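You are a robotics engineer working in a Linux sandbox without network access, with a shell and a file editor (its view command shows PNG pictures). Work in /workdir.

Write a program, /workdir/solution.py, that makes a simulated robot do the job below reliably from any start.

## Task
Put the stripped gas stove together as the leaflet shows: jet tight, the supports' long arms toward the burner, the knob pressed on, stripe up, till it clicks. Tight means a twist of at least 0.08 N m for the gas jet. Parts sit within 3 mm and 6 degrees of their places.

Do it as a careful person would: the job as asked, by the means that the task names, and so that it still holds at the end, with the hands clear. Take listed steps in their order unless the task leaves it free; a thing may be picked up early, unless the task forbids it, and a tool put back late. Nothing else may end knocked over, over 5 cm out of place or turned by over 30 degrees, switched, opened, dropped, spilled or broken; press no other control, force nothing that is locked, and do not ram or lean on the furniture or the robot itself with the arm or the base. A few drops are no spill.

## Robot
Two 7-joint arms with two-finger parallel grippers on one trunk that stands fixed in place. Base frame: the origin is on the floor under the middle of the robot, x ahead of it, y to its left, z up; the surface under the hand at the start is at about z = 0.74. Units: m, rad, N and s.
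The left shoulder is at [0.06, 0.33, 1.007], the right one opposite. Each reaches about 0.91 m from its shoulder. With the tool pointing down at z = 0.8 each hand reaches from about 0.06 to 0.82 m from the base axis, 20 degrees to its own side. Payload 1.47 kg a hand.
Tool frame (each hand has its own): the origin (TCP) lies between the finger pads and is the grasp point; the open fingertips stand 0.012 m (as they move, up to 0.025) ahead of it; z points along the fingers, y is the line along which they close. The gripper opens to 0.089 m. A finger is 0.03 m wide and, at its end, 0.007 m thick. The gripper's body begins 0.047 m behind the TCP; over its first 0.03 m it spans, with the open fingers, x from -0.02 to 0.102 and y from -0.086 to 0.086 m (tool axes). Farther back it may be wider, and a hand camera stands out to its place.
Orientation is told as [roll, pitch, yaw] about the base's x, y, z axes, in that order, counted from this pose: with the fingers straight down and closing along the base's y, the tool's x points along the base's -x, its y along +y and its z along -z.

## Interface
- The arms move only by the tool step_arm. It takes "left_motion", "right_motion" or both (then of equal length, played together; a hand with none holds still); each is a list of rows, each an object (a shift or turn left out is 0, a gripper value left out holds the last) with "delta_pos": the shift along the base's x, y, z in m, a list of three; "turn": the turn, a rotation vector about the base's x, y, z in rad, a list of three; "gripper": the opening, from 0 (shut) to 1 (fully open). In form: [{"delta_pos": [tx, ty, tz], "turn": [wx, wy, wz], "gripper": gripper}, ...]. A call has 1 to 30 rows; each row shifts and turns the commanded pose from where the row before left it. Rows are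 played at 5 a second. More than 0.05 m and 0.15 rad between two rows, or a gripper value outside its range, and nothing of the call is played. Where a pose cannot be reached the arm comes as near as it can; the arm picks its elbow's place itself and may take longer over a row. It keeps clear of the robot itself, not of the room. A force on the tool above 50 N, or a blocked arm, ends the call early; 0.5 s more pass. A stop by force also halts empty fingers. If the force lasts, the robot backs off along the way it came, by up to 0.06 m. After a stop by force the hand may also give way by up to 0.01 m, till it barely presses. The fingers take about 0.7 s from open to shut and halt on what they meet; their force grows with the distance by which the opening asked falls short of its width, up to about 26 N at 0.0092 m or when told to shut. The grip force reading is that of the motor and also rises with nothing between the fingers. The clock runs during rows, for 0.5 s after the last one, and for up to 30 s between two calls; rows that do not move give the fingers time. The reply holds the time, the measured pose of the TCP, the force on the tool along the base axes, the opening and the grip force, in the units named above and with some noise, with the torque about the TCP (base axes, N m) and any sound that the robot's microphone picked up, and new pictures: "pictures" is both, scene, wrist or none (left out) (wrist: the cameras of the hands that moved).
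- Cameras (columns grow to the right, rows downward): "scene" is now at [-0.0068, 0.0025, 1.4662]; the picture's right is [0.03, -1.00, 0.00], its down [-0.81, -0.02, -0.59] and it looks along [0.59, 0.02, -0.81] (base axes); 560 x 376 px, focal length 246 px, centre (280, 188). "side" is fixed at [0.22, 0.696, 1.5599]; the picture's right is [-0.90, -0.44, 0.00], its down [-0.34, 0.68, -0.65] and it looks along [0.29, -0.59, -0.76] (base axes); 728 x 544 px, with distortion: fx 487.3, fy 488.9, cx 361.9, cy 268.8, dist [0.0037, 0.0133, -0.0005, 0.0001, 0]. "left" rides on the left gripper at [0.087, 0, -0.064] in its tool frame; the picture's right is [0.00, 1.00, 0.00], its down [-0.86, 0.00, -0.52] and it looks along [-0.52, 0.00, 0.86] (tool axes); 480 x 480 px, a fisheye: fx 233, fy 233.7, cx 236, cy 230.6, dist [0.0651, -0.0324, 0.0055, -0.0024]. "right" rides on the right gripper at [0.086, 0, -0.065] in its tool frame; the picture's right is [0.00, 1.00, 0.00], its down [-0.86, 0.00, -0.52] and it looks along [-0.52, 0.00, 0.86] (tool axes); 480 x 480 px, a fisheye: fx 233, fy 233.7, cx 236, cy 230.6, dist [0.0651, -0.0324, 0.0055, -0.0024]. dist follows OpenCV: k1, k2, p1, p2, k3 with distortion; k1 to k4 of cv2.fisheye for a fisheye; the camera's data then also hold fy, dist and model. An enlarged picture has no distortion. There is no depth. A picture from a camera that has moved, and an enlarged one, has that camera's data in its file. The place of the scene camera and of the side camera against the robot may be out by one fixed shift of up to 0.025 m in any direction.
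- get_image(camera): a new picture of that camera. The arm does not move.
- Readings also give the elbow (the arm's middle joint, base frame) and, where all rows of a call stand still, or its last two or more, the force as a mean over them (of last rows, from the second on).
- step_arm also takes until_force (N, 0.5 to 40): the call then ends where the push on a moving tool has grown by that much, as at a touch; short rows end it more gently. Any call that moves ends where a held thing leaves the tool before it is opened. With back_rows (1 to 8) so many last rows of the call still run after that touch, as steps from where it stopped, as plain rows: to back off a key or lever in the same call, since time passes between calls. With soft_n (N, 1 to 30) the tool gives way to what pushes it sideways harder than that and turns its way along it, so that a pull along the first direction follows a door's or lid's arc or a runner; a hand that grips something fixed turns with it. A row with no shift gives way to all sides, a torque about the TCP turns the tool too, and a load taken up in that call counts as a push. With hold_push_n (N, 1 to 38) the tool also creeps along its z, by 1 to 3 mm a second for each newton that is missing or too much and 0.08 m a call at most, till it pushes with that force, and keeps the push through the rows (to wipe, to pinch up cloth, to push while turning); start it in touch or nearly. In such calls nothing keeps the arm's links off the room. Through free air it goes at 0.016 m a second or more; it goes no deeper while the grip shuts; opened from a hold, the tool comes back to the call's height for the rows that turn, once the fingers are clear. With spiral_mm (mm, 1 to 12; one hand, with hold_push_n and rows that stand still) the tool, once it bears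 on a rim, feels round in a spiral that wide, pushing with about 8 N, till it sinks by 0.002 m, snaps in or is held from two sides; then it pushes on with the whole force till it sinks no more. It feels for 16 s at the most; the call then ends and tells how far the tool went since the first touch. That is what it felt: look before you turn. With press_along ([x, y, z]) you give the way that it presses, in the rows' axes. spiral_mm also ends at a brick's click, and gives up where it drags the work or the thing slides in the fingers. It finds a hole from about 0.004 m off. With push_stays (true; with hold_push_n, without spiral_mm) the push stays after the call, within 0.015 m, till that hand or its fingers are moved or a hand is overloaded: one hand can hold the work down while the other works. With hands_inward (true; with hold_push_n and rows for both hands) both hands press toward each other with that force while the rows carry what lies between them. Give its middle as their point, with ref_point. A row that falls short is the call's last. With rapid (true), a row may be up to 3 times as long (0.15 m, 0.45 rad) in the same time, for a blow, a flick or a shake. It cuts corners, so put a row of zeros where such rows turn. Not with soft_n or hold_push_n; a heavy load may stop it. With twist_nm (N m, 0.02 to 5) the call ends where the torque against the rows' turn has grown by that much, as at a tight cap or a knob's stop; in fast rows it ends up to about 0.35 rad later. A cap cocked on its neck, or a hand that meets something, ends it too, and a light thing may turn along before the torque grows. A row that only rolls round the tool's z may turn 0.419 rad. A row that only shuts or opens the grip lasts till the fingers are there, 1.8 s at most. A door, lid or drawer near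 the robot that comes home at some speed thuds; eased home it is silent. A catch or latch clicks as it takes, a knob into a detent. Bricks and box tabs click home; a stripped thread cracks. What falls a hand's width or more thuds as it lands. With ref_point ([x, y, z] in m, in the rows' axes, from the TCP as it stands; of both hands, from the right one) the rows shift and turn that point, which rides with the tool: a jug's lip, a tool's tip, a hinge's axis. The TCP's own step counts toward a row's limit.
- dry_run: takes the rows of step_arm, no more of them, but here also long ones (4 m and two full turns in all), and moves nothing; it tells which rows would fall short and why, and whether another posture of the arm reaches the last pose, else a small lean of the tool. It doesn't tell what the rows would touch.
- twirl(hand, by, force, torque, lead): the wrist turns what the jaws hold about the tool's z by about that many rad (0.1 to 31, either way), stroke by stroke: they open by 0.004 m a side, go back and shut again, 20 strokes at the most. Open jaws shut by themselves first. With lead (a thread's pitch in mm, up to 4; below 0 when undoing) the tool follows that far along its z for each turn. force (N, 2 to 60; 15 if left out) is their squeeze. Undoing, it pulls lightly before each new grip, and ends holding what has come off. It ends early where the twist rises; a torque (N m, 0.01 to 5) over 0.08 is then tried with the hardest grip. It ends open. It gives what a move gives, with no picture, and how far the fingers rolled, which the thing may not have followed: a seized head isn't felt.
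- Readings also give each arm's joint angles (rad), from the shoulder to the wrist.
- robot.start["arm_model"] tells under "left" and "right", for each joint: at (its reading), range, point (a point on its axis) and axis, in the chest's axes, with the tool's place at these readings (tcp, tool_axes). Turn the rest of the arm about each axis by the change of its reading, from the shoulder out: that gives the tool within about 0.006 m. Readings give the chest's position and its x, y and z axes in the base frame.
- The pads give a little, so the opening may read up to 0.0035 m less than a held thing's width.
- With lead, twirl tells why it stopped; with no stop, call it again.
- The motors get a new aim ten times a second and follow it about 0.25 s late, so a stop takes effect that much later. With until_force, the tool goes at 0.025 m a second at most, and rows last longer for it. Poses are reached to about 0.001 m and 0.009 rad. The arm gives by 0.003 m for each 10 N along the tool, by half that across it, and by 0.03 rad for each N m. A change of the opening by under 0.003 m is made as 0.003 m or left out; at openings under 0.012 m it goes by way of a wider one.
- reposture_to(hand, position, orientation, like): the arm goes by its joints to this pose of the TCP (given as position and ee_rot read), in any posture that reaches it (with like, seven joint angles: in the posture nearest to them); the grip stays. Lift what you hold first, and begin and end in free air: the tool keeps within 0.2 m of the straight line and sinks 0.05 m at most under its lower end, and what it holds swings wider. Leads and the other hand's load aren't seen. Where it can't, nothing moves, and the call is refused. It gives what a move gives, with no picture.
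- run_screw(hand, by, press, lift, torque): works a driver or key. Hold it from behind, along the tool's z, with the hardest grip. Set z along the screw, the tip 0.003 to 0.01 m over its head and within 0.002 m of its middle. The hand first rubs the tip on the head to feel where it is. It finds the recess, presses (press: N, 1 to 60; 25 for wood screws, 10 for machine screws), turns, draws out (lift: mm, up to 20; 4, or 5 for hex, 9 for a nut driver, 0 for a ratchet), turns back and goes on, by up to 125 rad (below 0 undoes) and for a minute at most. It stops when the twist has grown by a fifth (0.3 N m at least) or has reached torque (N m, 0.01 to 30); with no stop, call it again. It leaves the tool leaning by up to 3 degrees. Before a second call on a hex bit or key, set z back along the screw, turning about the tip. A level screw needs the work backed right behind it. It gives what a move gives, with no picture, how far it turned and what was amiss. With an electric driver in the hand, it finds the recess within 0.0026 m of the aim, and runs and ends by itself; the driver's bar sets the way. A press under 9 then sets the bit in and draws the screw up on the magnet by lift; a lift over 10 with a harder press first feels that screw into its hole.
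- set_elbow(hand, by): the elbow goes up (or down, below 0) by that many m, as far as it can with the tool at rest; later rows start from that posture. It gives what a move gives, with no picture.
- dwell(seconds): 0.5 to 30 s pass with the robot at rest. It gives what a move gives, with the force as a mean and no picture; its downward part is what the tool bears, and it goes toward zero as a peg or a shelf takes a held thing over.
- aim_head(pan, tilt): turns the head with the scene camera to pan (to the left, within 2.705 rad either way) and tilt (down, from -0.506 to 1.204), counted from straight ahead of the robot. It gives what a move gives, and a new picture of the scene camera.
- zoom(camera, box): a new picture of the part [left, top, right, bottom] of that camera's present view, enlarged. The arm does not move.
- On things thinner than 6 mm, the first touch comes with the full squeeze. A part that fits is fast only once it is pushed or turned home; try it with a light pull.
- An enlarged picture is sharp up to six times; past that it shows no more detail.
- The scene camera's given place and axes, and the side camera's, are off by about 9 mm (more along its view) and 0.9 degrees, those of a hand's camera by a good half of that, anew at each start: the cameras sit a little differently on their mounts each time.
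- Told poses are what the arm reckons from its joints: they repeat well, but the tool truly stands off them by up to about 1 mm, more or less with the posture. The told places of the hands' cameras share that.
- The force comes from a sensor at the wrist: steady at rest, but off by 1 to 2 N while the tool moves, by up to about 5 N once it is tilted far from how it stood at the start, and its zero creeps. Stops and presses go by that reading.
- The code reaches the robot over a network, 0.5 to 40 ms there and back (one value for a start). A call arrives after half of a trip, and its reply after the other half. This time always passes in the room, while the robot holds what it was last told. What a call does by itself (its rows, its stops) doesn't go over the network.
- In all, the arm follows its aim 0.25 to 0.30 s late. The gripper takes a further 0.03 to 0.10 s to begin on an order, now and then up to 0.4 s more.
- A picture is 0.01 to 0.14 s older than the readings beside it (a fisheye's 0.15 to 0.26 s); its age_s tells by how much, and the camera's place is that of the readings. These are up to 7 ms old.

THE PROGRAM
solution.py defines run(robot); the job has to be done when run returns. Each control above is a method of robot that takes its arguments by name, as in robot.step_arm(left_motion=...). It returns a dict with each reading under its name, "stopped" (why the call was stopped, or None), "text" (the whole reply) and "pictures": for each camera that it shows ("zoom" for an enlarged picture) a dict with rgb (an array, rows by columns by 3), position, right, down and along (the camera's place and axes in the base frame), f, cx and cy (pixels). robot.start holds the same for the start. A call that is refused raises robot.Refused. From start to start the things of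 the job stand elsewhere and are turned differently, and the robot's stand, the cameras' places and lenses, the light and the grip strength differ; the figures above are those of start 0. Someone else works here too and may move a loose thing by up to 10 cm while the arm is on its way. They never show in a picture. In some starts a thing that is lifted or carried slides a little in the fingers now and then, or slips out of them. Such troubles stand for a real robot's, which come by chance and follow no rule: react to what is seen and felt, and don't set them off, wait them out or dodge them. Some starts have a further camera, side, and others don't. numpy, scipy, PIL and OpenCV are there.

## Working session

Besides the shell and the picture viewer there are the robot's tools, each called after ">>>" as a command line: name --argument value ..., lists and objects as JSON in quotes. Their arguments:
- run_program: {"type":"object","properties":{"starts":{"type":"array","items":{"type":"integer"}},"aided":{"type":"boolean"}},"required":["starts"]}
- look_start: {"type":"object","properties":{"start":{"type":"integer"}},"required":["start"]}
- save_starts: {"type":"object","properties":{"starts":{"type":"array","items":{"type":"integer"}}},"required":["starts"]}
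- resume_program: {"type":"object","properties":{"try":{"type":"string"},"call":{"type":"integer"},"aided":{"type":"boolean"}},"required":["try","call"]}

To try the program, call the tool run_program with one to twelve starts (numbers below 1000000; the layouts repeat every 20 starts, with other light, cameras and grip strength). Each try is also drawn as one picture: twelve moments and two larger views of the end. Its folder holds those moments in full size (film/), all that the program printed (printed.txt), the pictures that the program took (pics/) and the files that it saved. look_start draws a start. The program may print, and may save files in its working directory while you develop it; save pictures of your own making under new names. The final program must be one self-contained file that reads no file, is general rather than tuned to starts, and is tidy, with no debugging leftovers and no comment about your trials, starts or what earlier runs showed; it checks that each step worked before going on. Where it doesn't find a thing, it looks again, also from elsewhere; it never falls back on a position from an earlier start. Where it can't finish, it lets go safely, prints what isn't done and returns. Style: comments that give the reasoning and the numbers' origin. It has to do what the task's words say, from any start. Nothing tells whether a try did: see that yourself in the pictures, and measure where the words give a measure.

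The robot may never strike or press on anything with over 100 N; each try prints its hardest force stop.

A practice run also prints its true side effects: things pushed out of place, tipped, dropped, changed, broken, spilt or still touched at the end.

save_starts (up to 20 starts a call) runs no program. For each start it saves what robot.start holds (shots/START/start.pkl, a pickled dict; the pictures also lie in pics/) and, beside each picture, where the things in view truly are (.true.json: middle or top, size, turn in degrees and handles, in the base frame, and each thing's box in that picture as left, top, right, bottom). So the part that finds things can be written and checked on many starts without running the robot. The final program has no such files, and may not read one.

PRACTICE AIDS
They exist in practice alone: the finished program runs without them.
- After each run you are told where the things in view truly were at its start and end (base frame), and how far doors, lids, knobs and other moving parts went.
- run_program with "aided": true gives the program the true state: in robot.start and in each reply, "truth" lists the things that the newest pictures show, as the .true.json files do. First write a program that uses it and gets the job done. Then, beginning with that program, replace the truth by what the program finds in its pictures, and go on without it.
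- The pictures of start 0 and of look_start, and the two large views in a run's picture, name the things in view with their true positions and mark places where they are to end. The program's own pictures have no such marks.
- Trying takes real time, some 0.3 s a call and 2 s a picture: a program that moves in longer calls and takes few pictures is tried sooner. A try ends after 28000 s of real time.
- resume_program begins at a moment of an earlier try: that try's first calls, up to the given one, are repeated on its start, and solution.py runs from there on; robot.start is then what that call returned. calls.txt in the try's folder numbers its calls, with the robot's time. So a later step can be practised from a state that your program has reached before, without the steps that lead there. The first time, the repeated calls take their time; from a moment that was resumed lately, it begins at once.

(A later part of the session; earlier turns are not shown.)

View /workdir/runs/044_start506/film.png

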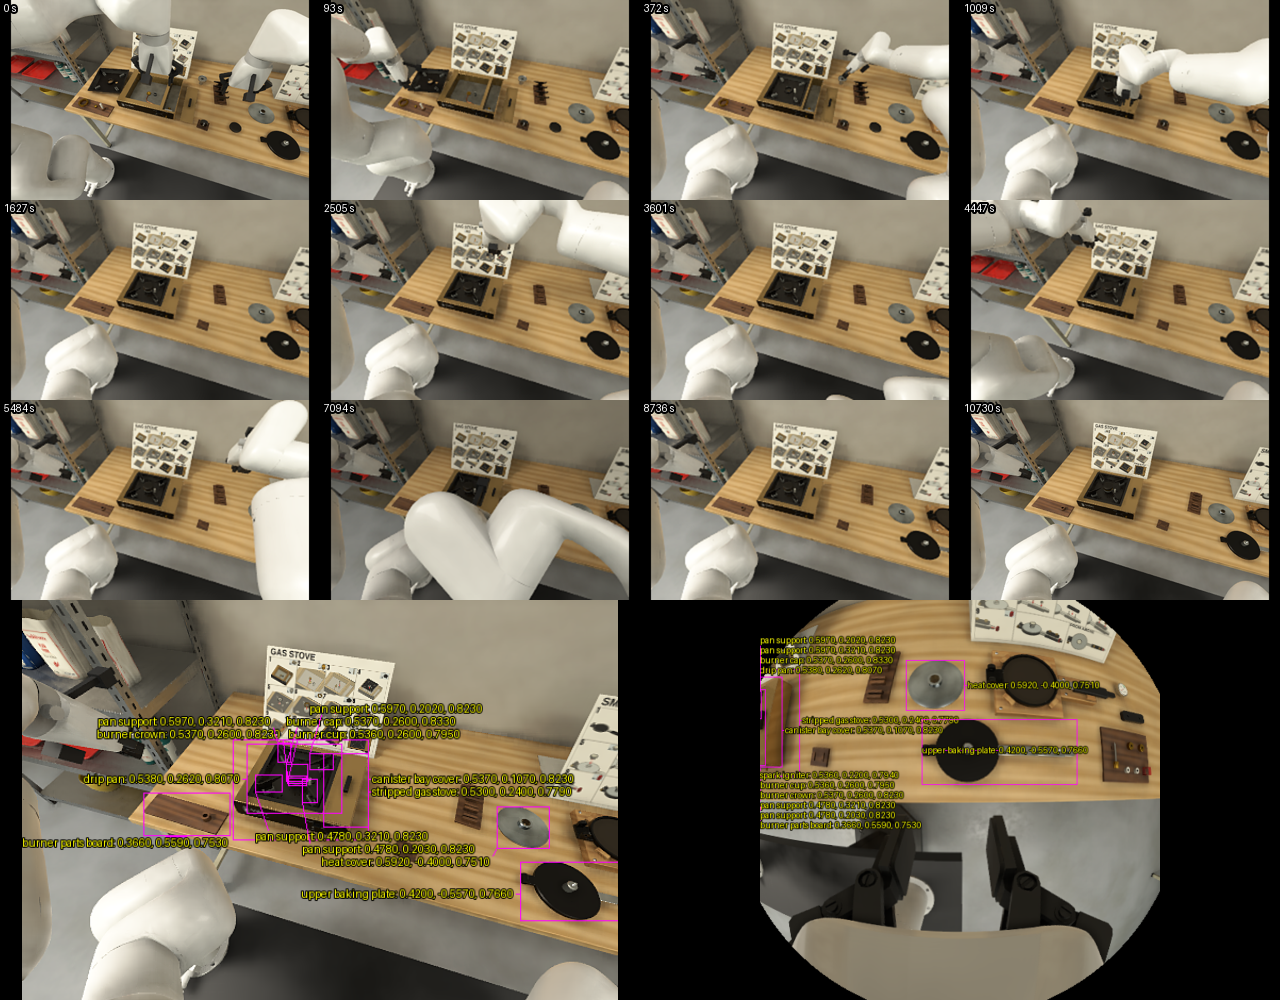

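View /workdir/runs/044_start505/film.png

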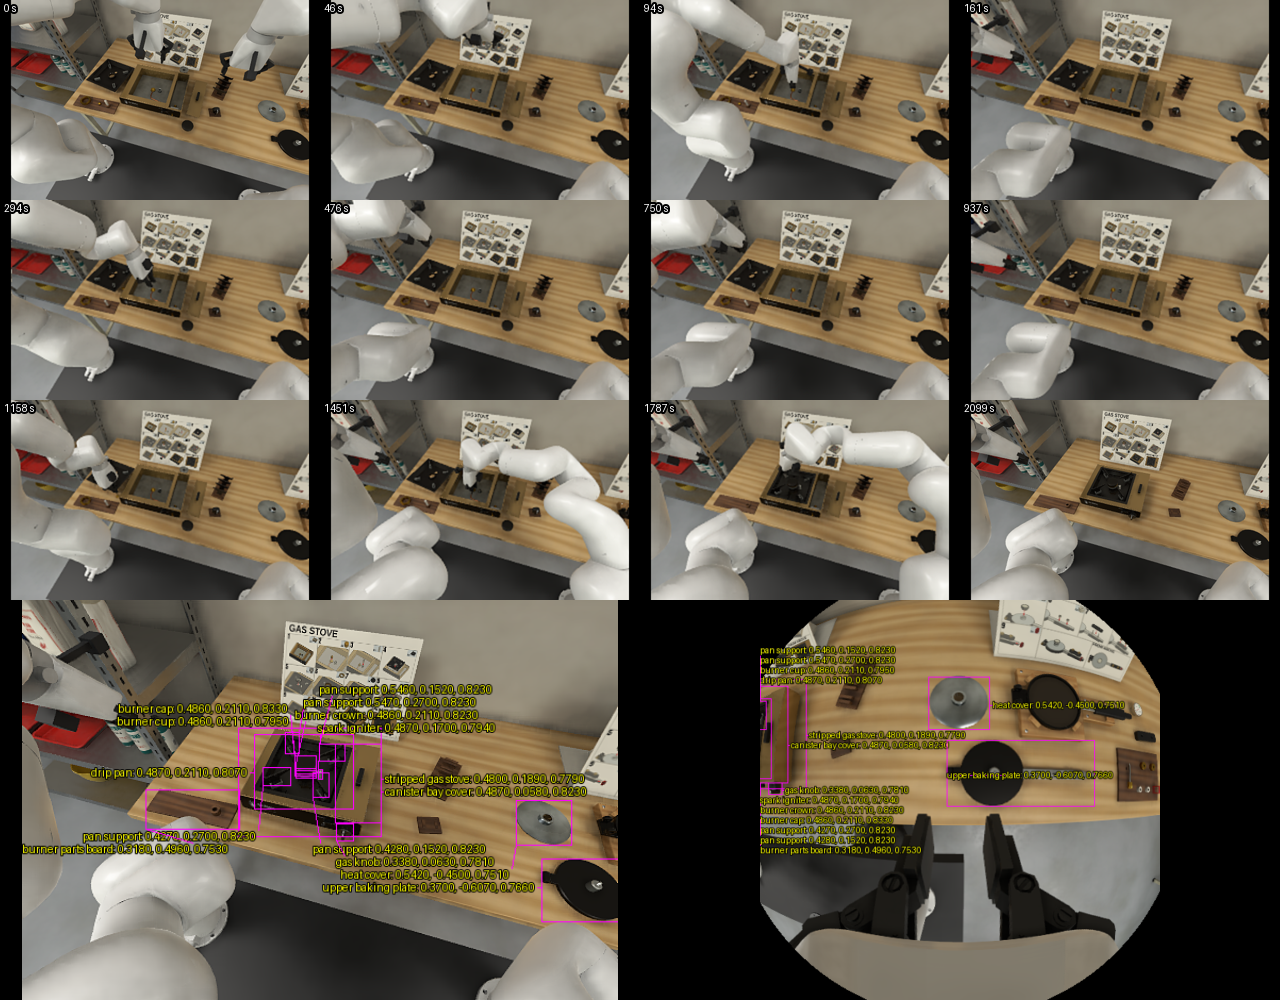

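```bash
cd /workdir; ls; wc -l solution.py src/*; cmp solution.py sol_v8_clean.py && echo same; ls tries 2>/dev/null | tail -5
```

```text
dev
pics
runs
shots
sol_v6_clean.py
sol_v7_clean.py
sol_v8_clean.py
solution.py
src
src_v1
src_v2
src_v3
src_v4
src_v5
src_v6
start0
truth_all.txt
view
  2071 solution.py
   294 src/a_geom.py
    71 src/b1_colour.py
   199 src/b2_parts.py
   104 src/b3_fallen.py
   269 src/b_vision.py
   204 src/c_arm.py
   293 src/d_bench.py
   416 src/e_hands.py
   221 src/f_job.py
  4142 total
same
```

```bash
cd /workdir; cat src/f_job.py
```

```text
# ---------------------------------------------------------------------------
# The job, in the leaflet's order.
# ---------------------------------------------------------------------------

class Job(Hands):
    def __init__(self, robot):
        super().__init__(robot)
        self.robot = robot
        # Big things first: their bulk then keeps smaller ones from being seen in them.
        self.stove = self.add("stove", STOVE)
        self.add("leaflet", LEAFLET)
        self.pan, self.cover = self.add("drip pan", PAN), self.add("cover", COVER)
        self.rack, self.knob = self.add("rack", RACK), self.add("knob", KNOB)
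        self.crown, self.cup, self.cap = self.add("crown", CROWN), self.add("cup", CUP), self.add("cap", CAP)
        self.igniter, self.jet = self.add("igniter", IGNITER), self.add("jet", JET)
        self.supports = []  # those that aren't in their slots yet
        self.placings = {}  # for each part that has been put in, how that was done
        self.suspects = []  # the parts that a mishap may have knocked out of their places again

    def steps(self):
        """The seats' places and depths are measured on the stove and the parts, like their shapes."""
        stove = self.stove
        return [
            ("finding the parts", self.look_around),
            # The jet rests on the thread's start about 4 mm up, and the knob on its catch 1.5 mm out.
            ("jet", lambda: self.bring(self.jet, Seat(stove, shift(z=30 * MM), 9, sure=0, short=3.8), self.screw)),
            ("igniter", lambda: self.bring(self.igniter, Seat(stove, shift(41 * MM, 0, 22 * MM), 19))),
            ("drip pan", lambda: self.bring(self.pan, Seat(stove, shift(z=53 * MM), 34))),
            ("cup", lambda: self.bring(self.cup, Seat(self.pan, shift(z=-23 * MM), 39))),
            ("crown", lambda: self.bring(self.crown, Seat(self.cup, shift(z=44.5 * MM), 7))),
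            ("cap", lambda: self.bring(self.cap, Seat(self.crown, shift(z=10 * MM), 6))),
            ("supports", self.fit_supports),
            ("cover", lambda: self.bring(self.cover, Seat(stove, shift(153.2 * MM, 0, 70 * MM), 8, mark=self.pan))),
            ("knob", lambda: self.bring(self.knob, Seat(stove, shift(146.8 * MM, -133.5 * MM, 41.3 * MM), 10, sure=0,
                                                        short=1.5, out=-Y, mark=self.cover), self.click)),
            ("the last look", self.inspect)]

    def look_around(self):
        self.wake()
        self.survey()
        for thing in (self.stove, self.rack):
            if thing.pose is None:
                raise Stuck(f"the {thing.name} isn't to be found")
        self.stove.fitted = True
        arm = self.stand_over(self.rack.pose[0, 3] - 0.15, self.rack.pose[1, 3])
        for slot in RACK_SLOTS:  # which way round each support stands in it
            support, pose = Thing("support", SUPPORT), self.rack.pose @ slot
            pose, share = match(SUPPORT, pose, self.pictures(arm, support, pose, 15 * MM), 15 * MM, guises=2)
            support.pose = pose if share > FOUND else None
            self.supports.append(support)
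        self.things += self.supports
        for thing in self.things:
            if thing.pose is None and thing.kind is not LEAFLET:
                self.find(thing)

    def see_stove(self):
        """Look whether the stove still stands where it did, and else where it has been pushed."""
        top = self.pan if self.pan.fitted else self.stove
        arm = self.stand_over(top.pose[0, 3] - 0.1, top.pose[1, 3])
        if not (self.measure(arm, top, 8 * MM) or self.measure(arm, top, 0.11)):
            print("The stove isn't to be made out; something may be lying on it.")

    def recover(self, thing):
        """Empty the hands, and see where the stove and the part are now."""
        self.suspects = [part for part in self.placings if part.kind in (CAP, SUPPORT, COVER) and part is not thing]
        for _ in range(3):
            try:
                self.clear_hands()
                self.see_stove()
                return self.find(thing)
            except Lost as trouble:
                print(f"Meanwhile {trouble}.")
        raise Stuck("the hands don't get clear")

    def attempt(self, thing, seat, finish=None):
        """Bring the part to its seat and see that it sits there; else look where it is now."""
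        try:
            plan = self.plan(thing, thing.pose, seat)
            relay = self.relay(thing, seat) if plan.cost > (1000 if thing.standing else 30) else None
            if not (plan.arm or relay):
                self.free(thing)  # if taken, it is then set down in the open
                raise Lost(f"no hand can bring the {thing.name} from there to its place")
            _, arm, _, grasp, way = relay[-1] if relay else plan
            # With the hand turned as it will be at the seat, the camera's small errors there
            # and at the part cancel; and the part needn't be carried about for a look.
            self.sight(arm, seat.mark, seat.hover() @ way @ grasp)
            if relay:
                self.pass_over(thing, *relay)
            else:
                self.take(thing, plan)
            self.put(arm, seat, way)
            if finish:
                finish(arm, seat)  # this tries the part by touch
            self.let_go(arm)
            if not finish:
                self.check(arm, thing, seat, way)
            thing.fitted, self.placings[thing] = True, (arm, seat, way, grasp)
            return True
        except Lost as trouble:
            print(f"Looking again: {trouble}.")
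            self.recover(thing)
            return False

    def bring(self, thing, seat, finish=None):
        if not any(self.attempt(thing, seat, finish) for _ in range(12)):
            raise Stuck(f"the {thing.name} got lost again and again")

    def fit_supports(self):
        """The slot farthest from the rack comes first, while the nearer ones are free as stepping
        stones. A support that has fallen comes before those that it may lie against."""
        seats = sorted((Seat(self.pan, slot, 13, sure=9) for slot in SLOTS),
                       key=lambda seat: gap(seat.pose(), self.rack.pose)[0])
        for _ in range(30):
            fallen = [support for support in self.supports if not support.standing]
            support, stops = self.way_to(seats[-1], fallen or self.supports, seats[:-1])
            if all(self.attempt(support, stop) for stop in stops):
                self.supports.remove(support)
                seats.pop()
            if not seats:
                return
        raise Stuck(f"{len(seats)} of them are missing")

    def inspect(self):
        """After a mishap, check anew the parts that lie loose on top; what is under them can't have moved alone."""
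        for thing in self.suspects:
            arm, seat, way, grasp = self.placings[thing]
            try:
                viewpoint = backed(seat.pose() @ way @ grasp)
                self.sight(arm, self.pan, viewpoint)
                self.travel(arm, viewpoint)
                self.check(arm, thing, seat, way)
            except Lost as trouble:
                print(f"Looking again: {trouble}.")
                self.recover(thing)
                self.bring(thing, seat)

    def screw(self, arm, seat):
        """Run the jet down its thread (some 4 turns of 1 mm) and tighten it."""
        hold = arm.load.hold
        arm.load.width = 0.0  # the fingers open between strokes
        arm.grip(hold.opening)
        # 0.13 N m is well over the 0.08 asked for, and about what the pads hold before they slip.
        for torque in [0.13] * 6 + [0.1] * 2:
            # The strokes wander by a millimetre or two, so the open fingers are set back on the stud's axis.
            centred = seat.pose(2 * MM) @ HOLDS[JET][0].grasp(0, 0)
            arm.move(centred @ turn(-Z * wrap(yaw_of(arm.pose) - yaw_of(centred))))
            reply = self.robot.twirl(hand=arm.side, by=8, force=20, torque=torque, lead=1.0)
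            arm.aim = None  # it is wherever the strokes have ended
            if "torque asked for" in arm.read(reply)["text"]:
                return
        self.let_go(arm)
        raise Lost("the jet doesn't come tight")

    def steady(self, arm):
        """Press the stove down through its cover, in line with the knob: by itself it slides at about 11 N."""
        spots = [self.cover.pose[:3, 3] + self.stove.pose[:3, :3] @ (0, y * MM, 14 * MM) for y in (70, 100)]
        poses, leans = pokes(spots)
        costs = leans + arm.costs(poses, hand_balls(0), self.around(arm))
        if costs.min() == np.inf:
            raise Stuck("no hand reaches the stove to steady it")
        arm.grip(0)
        self.travel(arm, poses[costs.argmin()])
        if not arm.press(moved(arm.aim, -Z * 12 * MM), 4):
            raise Lost("the cover wasn't felt")
        any(arm.lean(-30 * Z) < 4 for _ in range(8))

    def click(self, arm, seat):
        """Push the knob straight on till it clicks (at about 17 N), then try it with a light pull."""
        helper = self.other(arm)
        self.steady(helper)
        arm.heard.clear()
        for push in (10, 14, 18, 22, 25, 28, 30, 30, 30):
            arm.lean(push * seat.inward())
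            if arm.heard:
                break
        clicked, home = bool(arm.heard), arm.pose
        any(arm.lean(-4 * seat.inward()) < 2 or gap(arm.pose, home)[0] > 3 * MM for _ in range(8))
        fast = gap(arm.pose, home)[0] < 3 * MM
        arm.relax()
        helper.relax()
        helper.move(backed(helper.aim))
        if not (clicked and fast):
            raise Lost("the knob didn't click home")

    def clear_hands(self):
        """Draw the hands back from the work, an empty one first, and set down what they hold."""
        for arm in sorted(self.arms.values(), key=lambda arm: arm.load is not None):
            try:
                arm.relax()
                if arm.load:
                    self.set_down(arm)
            except Lost as trouble:
                if arm.load:
                    raise
                print(f"On the way back {trouble}.")
            if arm.room(arm.joints[None], arm.balls(), self.around(arm)).min() < 30 * MM:
                arm.grip(min(OPEN, arm.opening + 12 * MM))
                arm.move(backed(arm.aim))

    def leave(self):
        self.clear_hands()
        for arm in self.arms.values():
            self.park(arm)


def run(robot):
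    job = Job(robot)
    steps = job.steps()
    try:
        while steps:
            steps[0][1]()
            steps.pop(0)
        print("The stove is together.")
    except Exception as trouble:  # whatever it was, the hands are still to let go safely
        print(f"Stopped: {trouble}. Not done: {', '.join(name for name, _ in steps)}.")
    try:
        job.leave()
    except (Stuck, robot.Refused) as trouble:
        print(f"The hands aren't parked: {trouble}.")
```

```bash
cd /workdir; cat src/d_bench.py
```

```text
# ---------------------------------------------------------------------------
# The bench: where the things are, how they are found, and how a hand gets about.
# ---------------------------------------------------------------------------

class Thing:
    def __init__(self, name, kind):
        self.name, self.kind = name, kind
        self.pose = None  # not known yet, or in a hand
        self.score = 0.0  # how well it was recognised
        self.standing = True  # upright at its usual height; else it may lie anyhow
        self.fitted = False  # whether it belongs to the assembled stove
        self.last = None  # where it was before it had to be looked for
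        self.doubts = []  # poses in which it then seemed to lie, but didn't
        self.failed = []  # tool poses at which it couldn't be taken

    def blocks(self):
        return [] if self.pose is None else [block.at(self.pose) for block in self.kind.blocks]

    def middle(self):
        return apply(self.pose, self.kind.shape.middle)


NADIR = np.array([-Y, -X, -Z]).T
TOP = Block((0, 2000), (-2000, 2000), (-50, -2)).at(shift(z=TABLE))  # 2 mm low, so that it hides no thing's foot
# Where a hand stands to look over the bench, 75 mm above the leaflet's top. The first
# stations cover what the arms can reach; the others are for what those didn't show.
STATIONS = ((0.5, 0.16), (0.33, 0.46), (0.33, -0.17), (0.56, -0.15), (0.22, 0.38), (0.55, 0.42),
            (0.42, -0.38), (0.58, 0.0), (0.62, 0.24), (0.2, 0.55), (0.2, 0.0), (0.64, -0.3))
# How a pose may be out in its three shifts and turns; a standing thing's height only by the arm's own error.
STANDING = [5 * MM, 5 * MM, 0.5 * MM, 0.001, 0.001, 0.1]
LYING = [5 * MM] * 3 + [0.1] * 3
FOUND = 0.45  # bare wood matches under a third of an outline, the right thing over half


def station(x, y):
    """The tool leans forward by the camera's own 30 degrees, so that it looks straight down."""
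    place = shift(np.clip(x, 0.2, 0.66), np.clip(y, -0.65, 0.65), 1.08)  # what the arms reach at that height
    return place @ turn(-Y * math.pi / 6) @ turn(Z * math.pi) @ DOWN


def parked(side):
    return station(0.3, 0.5 if side == "left" else -0.45)


def raised(pose, height, shoulder, pull):
    """The pose lifted to that height and drawn in toward the shoulder."""
    inward = unit((shoulder - pose[:3, 3]) * [1, 1, 0])
    return moved(pose, Z * max(0, height - pose[2, 3]) + inward * pull)


def match(kind, pose, views, slack, standing=True, guises=1):
    """The thing's pose within slack of the given one, and the share of its outline that the views show."""
    if not views:
        return pose, 0.0
    shape, pixel = kind.shape, views[0].pixel(pose[:3, 3])
    reach = max(1.2 * MM, 3 * pixel)
    if not standing:
        axes = np.eye(3)[:3 if kind.ways else 2]  # a round thing keeps its turn about its own axis
        angle = min(0.15, 0.6 * slack / shape.radius)
        poses = [kind.turned(pose, by) for by in grid(angle, angle, axes)]
        pose = search(shape, poses, views, slack, slack / 3, (X, Y, Z))
        # Started from several sides, the fit doesn't get caught on the wrong one of two close edges.
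        starts = [moved(pose, sign * 2.5 * MM * axis) for axis in (X, Y, Z) for sign in (-1, 1)]
        starts += [kind.turned(pose, sign * 3 * MM / shape.radius * axis) for axis in axes for sign in (-1, 1)]
        return max((refine(shape, start, views, LYING, reach) for start in [pose] + starts), key=operator.itemgetter(1))
    fits, turns = [], kind.turns(slack, guises)
    for lift in (0, -1.5 * MM, 1.5 * MM):  # each arm errs by up to 1 mm, which shows from close by
        found = search(shape, [moved(pose, Z * lift) @ t for t in turns], views, slack, max(2 * pixel, slack / 8))
        found, share = refine(shape, found, views, STANDING, reach)
        fits.append((share - 0.1 * (lift != 0), found, share))
        if share > 0.65 or slack > 12 * MM:
            break
    return max(fits, key=operator.itemgetter(0))[1:]


class Bench:
    def __init__(self, robot):
        self.arms = {side: Arm(robot, side) for side in ("left", "right")}
        self.things = []
        self.fixtures = [TOP]

    def add(self, name, kind):
        self.things.append(Thing(name, kind))
        return self.things[-1]

    def other(self, arm):
        return self.arms["left" if arm.side == "right" else "right"]

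    def nearer(self, y):
        return self.arms["left" if y > 0 else "right"]

    def blocks(self, *but):
        return self.fixtures + [block for thing in self.things if thing not in but for block in thing.blocks()]

    def around(self, arm):
        """All that this arm has to keep clear of."""
        return self.blocks() + self.other(arm).blocks()

    # -- Getting about ------------------------------------------------------

    def wake(self):
        """Both arms go to the sides, elbows up, and each camera finds its true place on its hand."""
        for arm in (self.arms["right"], self.arms["left"]):
            arm.reposture(parked(arm.side), arm.chain.solve([parked(arm.side)])[0][0])
        for arm in self.arms.values():
            arm.grip(OPEN)
            pictures = [arm.zoom(box) for box in FINGER_BOXES]
            self.travel(arm, station(0.36, 0.3 if arm.side == "left" else -0.25))  # for another background
            arm.mount = find_mount(pictures + [arm.zoom(box) for box in FINGER_BOXES])

    def route(self, arm, goal):
        """Postures on a way to the goal that goes up, across and down, 20 mm clear of everything
        that isn't nearer at an end. A load is carried as low as that allows; on a longer way an
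        empty hand keeps above whatever may lie about unseen."""
        balls, blocks = arm.balls(), self.around(arm)
        hang = arm.pose[2, 3] - lowest(arm.pose, balls)
        least = 0 if arm.load or gap(arm.aim, goal)[0] < 0.1 else 0.13
        best = (-np.inf, None)
        for pull, over in itertools.product((0, 0.04, 0.12), (0, 0.05, 0.08, 0.105, 0.135, 0.2, 0.3)):
            corners = [raised(pose, TABLE + over + hang, arm.chain.shoulder, pull) for pose in (arm.aim, goal)]
            q, reached = arm.chain.solve([arm.aim, *corners, goal])
            if over >= least and reached[1:].all():
                legs = [np.linspace(a, b, 2 + int(np.abs(b - a).max() / 0.03)) for a, b in zip(q, q[1:])]
                room = arm.room(np.vstack(legs), balls, blocks)
                spare = (room.min(0) - np.minimum(20 * MM, room[[0, -1]].min(0) - 2 * MM)).min()
                if spare >= 0:
                    return legs
                if room.min() > MM:
                    best = max(best, (spare, legs), key=lambda entry: entry[0])
        if best[1] is None:
            raise Lost(f"the {arm.side} hand has no free way")
        return best[1]

    def park(self, arm):
        if gap(arm.aim, parked(arm.side))[0] > 0.01:
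            self.go(arm, parked(arm.side))

    def make_way(self, arm):
        """The other arm goes aside, unless it is holding something."""
        if not self.other(arm).load:
            self.park(self.other(arm))

    def travel(self, arm, goal):
        self.make_way(arm)
        self.go(arm, goal)

    def go(self, arm, goal):
        distance, angle = gap(arm.aim, goal)
        if distance < 0.03 and angle < 0.3:
            arm.move(goal)
        else:
            up, across, down = self.route(arm, goal)
            arm.follow(np.vstack([up, across]))
            # Along rows the arm picks its own elbow; up here there is room to set it back.
            if not arm.reply["stopped"] and np.abs(arm.joints - down[0]).max() > 0.35:
                arm.reposture(arm.chain.forward(down[:1])[0][0], down[0])
            if not arm.reply["stopped"]:
                arm.follow(down, goal)
        if not arm.reply["stopped"] and gap(arm.pose, goal)[0] > 3 * MM:
            arm.play([goal] * 5)  # near full stretch it falls behind its rows
        if arm.reply["stopped"] or gap(arm.pose, goal)[0] > 5 * MM:
            arm.aim = arm.pose
            raise Lost(f"the {arm.side} hand didn't get there")
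        arm.settle()

    def stand_over(self, x, y):
        """Bring the nearer hand to the station there, and return it."""
        arm = self.nearer(y)
        self.travel(arm, station(x, y))
        return arm

    # -- Seeing -------------------------------------------------------------

    def in_the_way(self, arm, thing):
        """What may hide the thing from this arm's camera. What a fallen thing lies on is taken
        8 mm lower, or a match that had sunk into it would lose the edges that could lift it out."""
        blocks = [block.at(shift(z=0 if thing.standing else -8 * MM)) for block in self.blocks(thing)]
        return arm.cover(arm.pose) + blocks + self.other(arm).cover(self.other(arm).pose)

    def pictures(self, arm, thing, pose, slack):
        """Views of the thing at about that pose: all of it, and the middle of a big one sharp."""
        shape, cover = thing.kind.shape, self.in_the_way(arm, thing)
        views = [arm.look(apply(pose, shape.middle), shape.radius + slack + 3 * MM, cover)]
        if thing.kind in (STOVE, PAN, COVER):
            views.append(arm.look(apply(pose, shape.middle * Z), 0.06, cover))
        return [view for view in views if view is not None]

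    def stereo(self, arm, thing, pose, tool):
        """Views from that pose of the tool and from 55 mm beside it: together they show
        heights, and the face of a plate that the fingers point at edge on."""
        self.make_way(arm)
        offsets = np.array(list(itertools.product((0, -30, 30), (-55, 55), (0, -30, -60)))) * MM
        beside = [tool @ shift(*offset) for offset in offsets]
        costs = arm.costs(beside, arm.balls(), self.around(arm)) + np.abs(offsets).sum(1) / (10 * MM)
        stops, views = [beside[costs.argmin()], tool] if costs.min() < np.inf else [tool], []
        for stop in stops[::-1] if tool is arm.aim else stops:
            self.travel(arm, stop)
            views += self.pictures(arm, thing, pose, 8 * MM)
        return views

    def scan(self, arm, wanted, least, tries):
        """Look for these standing things from where the hand is; each keeps its best match so far.
        Only where the colours are at least so likely is a sharp picture taken."""
        view = arm.wide_view(NADIR, 260, 760, arm.cover(arm.pose))
        likeness = likenesses(view)
        for index, thing in enumerate(wanted):
            free = view.unhidden(view.cover + self.blocks(*wanted[index:])[len(self.fixtures):])
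            for colour, pose in proposals(thing.kind, view, likeness, free, tries):
                if colour > max((thing.score + 0.12) ** 2, 0.85 if thing.kind is LEAFLET else least):
                    views = self.pictures(arm, thing, pose, 0.024)
                    pose, share = match(thing.kind, pose, views, 0.024, guises=thing.kind.guises)
                    if share > FOUND and share * colour ** 0.5 > thing.score:
                        thing.pose, thing.score = pose, share * colour ** 0.5
            for smaller in wanted[index + 1:]:
                if smaller.score and any(block.distance(smaller.middle()) < 0 for block in thing.blocks()):
                    smaller.pose, smaller.score = None, 0.0  # that was a piece of this one

    def survey(self):
        """Look from station after station till all things are recognised well. Once all the bench
        has been seen, a fair match will do, and colours that glare has bleached; at last any colour."""
        rounds = (STATIONS[:4], 0.65, 0.5, 3), (STATIONS[4:], 0.45, 0.22, 3), (STATIONS, 0.2, 0.08, 10)
        for stations, enough, least, tries in rounds:
            for x, y in stations:
                missing = [thing for thing in self.things if thing.score < enough]
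                if missing:
                    with contextlib.suppress(Lost):  # the stations' views overlap, so one may be left out
                        self.scan(self.stand_over(x, y), missing, least, tries)

    def measure(self, arm, thing, slack):
        """Correct a standing thing's pose from where the hand is; False where it isn't there."""
        pose, share = match(thing.kind, thing.pose, self.pictures(arm, thing, thing.pose, slack), slack)
        if share < FOUND:
            return False
        if thing.fitted:
            # The stove and what sits in it move as one. This also hands the
            # measuring arm's own error, up to 1 mm, on to all their places.
            change = pose @ inverse(thing.pose)
            for part in self.things:
                if part.fitted:
                    part.pose = change @ part.pose
        thing.pose = pose
        return True

    def vantage(self, arm, goal, thing):
        """A pose at or near the goal from which the camera sees much of the thing."""
        poses = [moved(goal, aside + Z * up) for up in (0, 0.05, 0.1) for aside in grid(0.08, 0.04)]
        shape, others, merits = thing.kind.shape, self.blocks(thing), []
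        for pose, cost in zip(poses, arm.costs(poses, arm.balls(), self.blocks())):
            camera = pose @ arm.mount
            points = apply(thing.pose, shape.outline(thing.pose, camera[:3, 3])[:, :3])
            seen = unit(apply(inverse(camera), points))[:, 2] > 0.6  # within 53 degrees of its axis
            for block in arm.cover(pose) + others:
                seen &= ~block.hides(camera[:3, 3], points, MM)
            ahead = angle_between(thing.middle() - camera[:3, 3], camera[:3, 2]) < 0.95
            merits.append(ahead * min(seen.mean(), 0.5) - gap(pose, goal)[0] - (cost > 20))
        return poses[np.argmax(merits)]

    def examine(self, thing, x, y):
        """The evidence for the likeliest pose of a thing that lies anyhow near that spot, and that pose."""
        arm, radius, views = self.nearer(y), thing.kind.shape.radius, []
        # Others of its kind and the leaflet's drawings would be mistaken for it.
        decoys = [block for other in self.things if other.kind in (thing.kind, LEAFLET) and other is not thing
                  for block in other.blocks()]
        for back, aside in ((0.16, 0.13), (0.16, -0.13), (0.02, 0)):
            self.travel(arm, station(min(x, 0.72) - back, y + aside))
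            view = arm.look(np.array([x, y, TABLE + 0.03]), SPOT + radius, self.in_the_way(arm, thing))
            view.forget(arm.cover(arm.pose) + decoys, 2.2 * radius * view.focal / (view.eye[2] - TABLE - 0.06))
            views.insert(0, view)
        return recognise(thing, views, self.blocks(thing))

    def find(self, thing):
        """Look for a part that has fallen or been moved, in growing circles round its last place.
        A weak match gets a look of its own, and is only believed once the spots around have shown no better one."""
        if not thing.doubts:
            thing.last = np.array([0.5, 0.1, 0]) if thing.pose is None else thing.middle()
        thing.standing = thing.fitted = False
        spots = thing.last + sorted(grid(0.4, 1.5 * SPOT), key=np.linalg.norm)
        best = (0.0, None)
        for count, (x, y, _) in enumerate(spot for spot in spots if 0.2 < spot[0] < 0.95 and abs(spot[1]) < 0.7):
            with contextlib.suppress(Lost):  # a spot that the hand can't stand over is left out
                evidence, pose = self.examine(thing, x, y)
                if 0.35 < evidence < 0.9:
                    thing.pose = pose
                    evidence, pose = self.examine(thing, *thing.middle()[:2])
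                best = max(best, (evidence, pose), key=operator.itemgetter(0))
            # A part in plain view scores about 1, black on black 0.4 to 0.6, and other things' edges up to 0.4.
            if best[0] > max(0.4, 0.75 - 0.05 * count):
                break
        thing.pose = best[1] if best[0] > 0.3 else None
        if thing.pose is None:
            raise Stuck(f"the {thing.name} isn't to be found")
```

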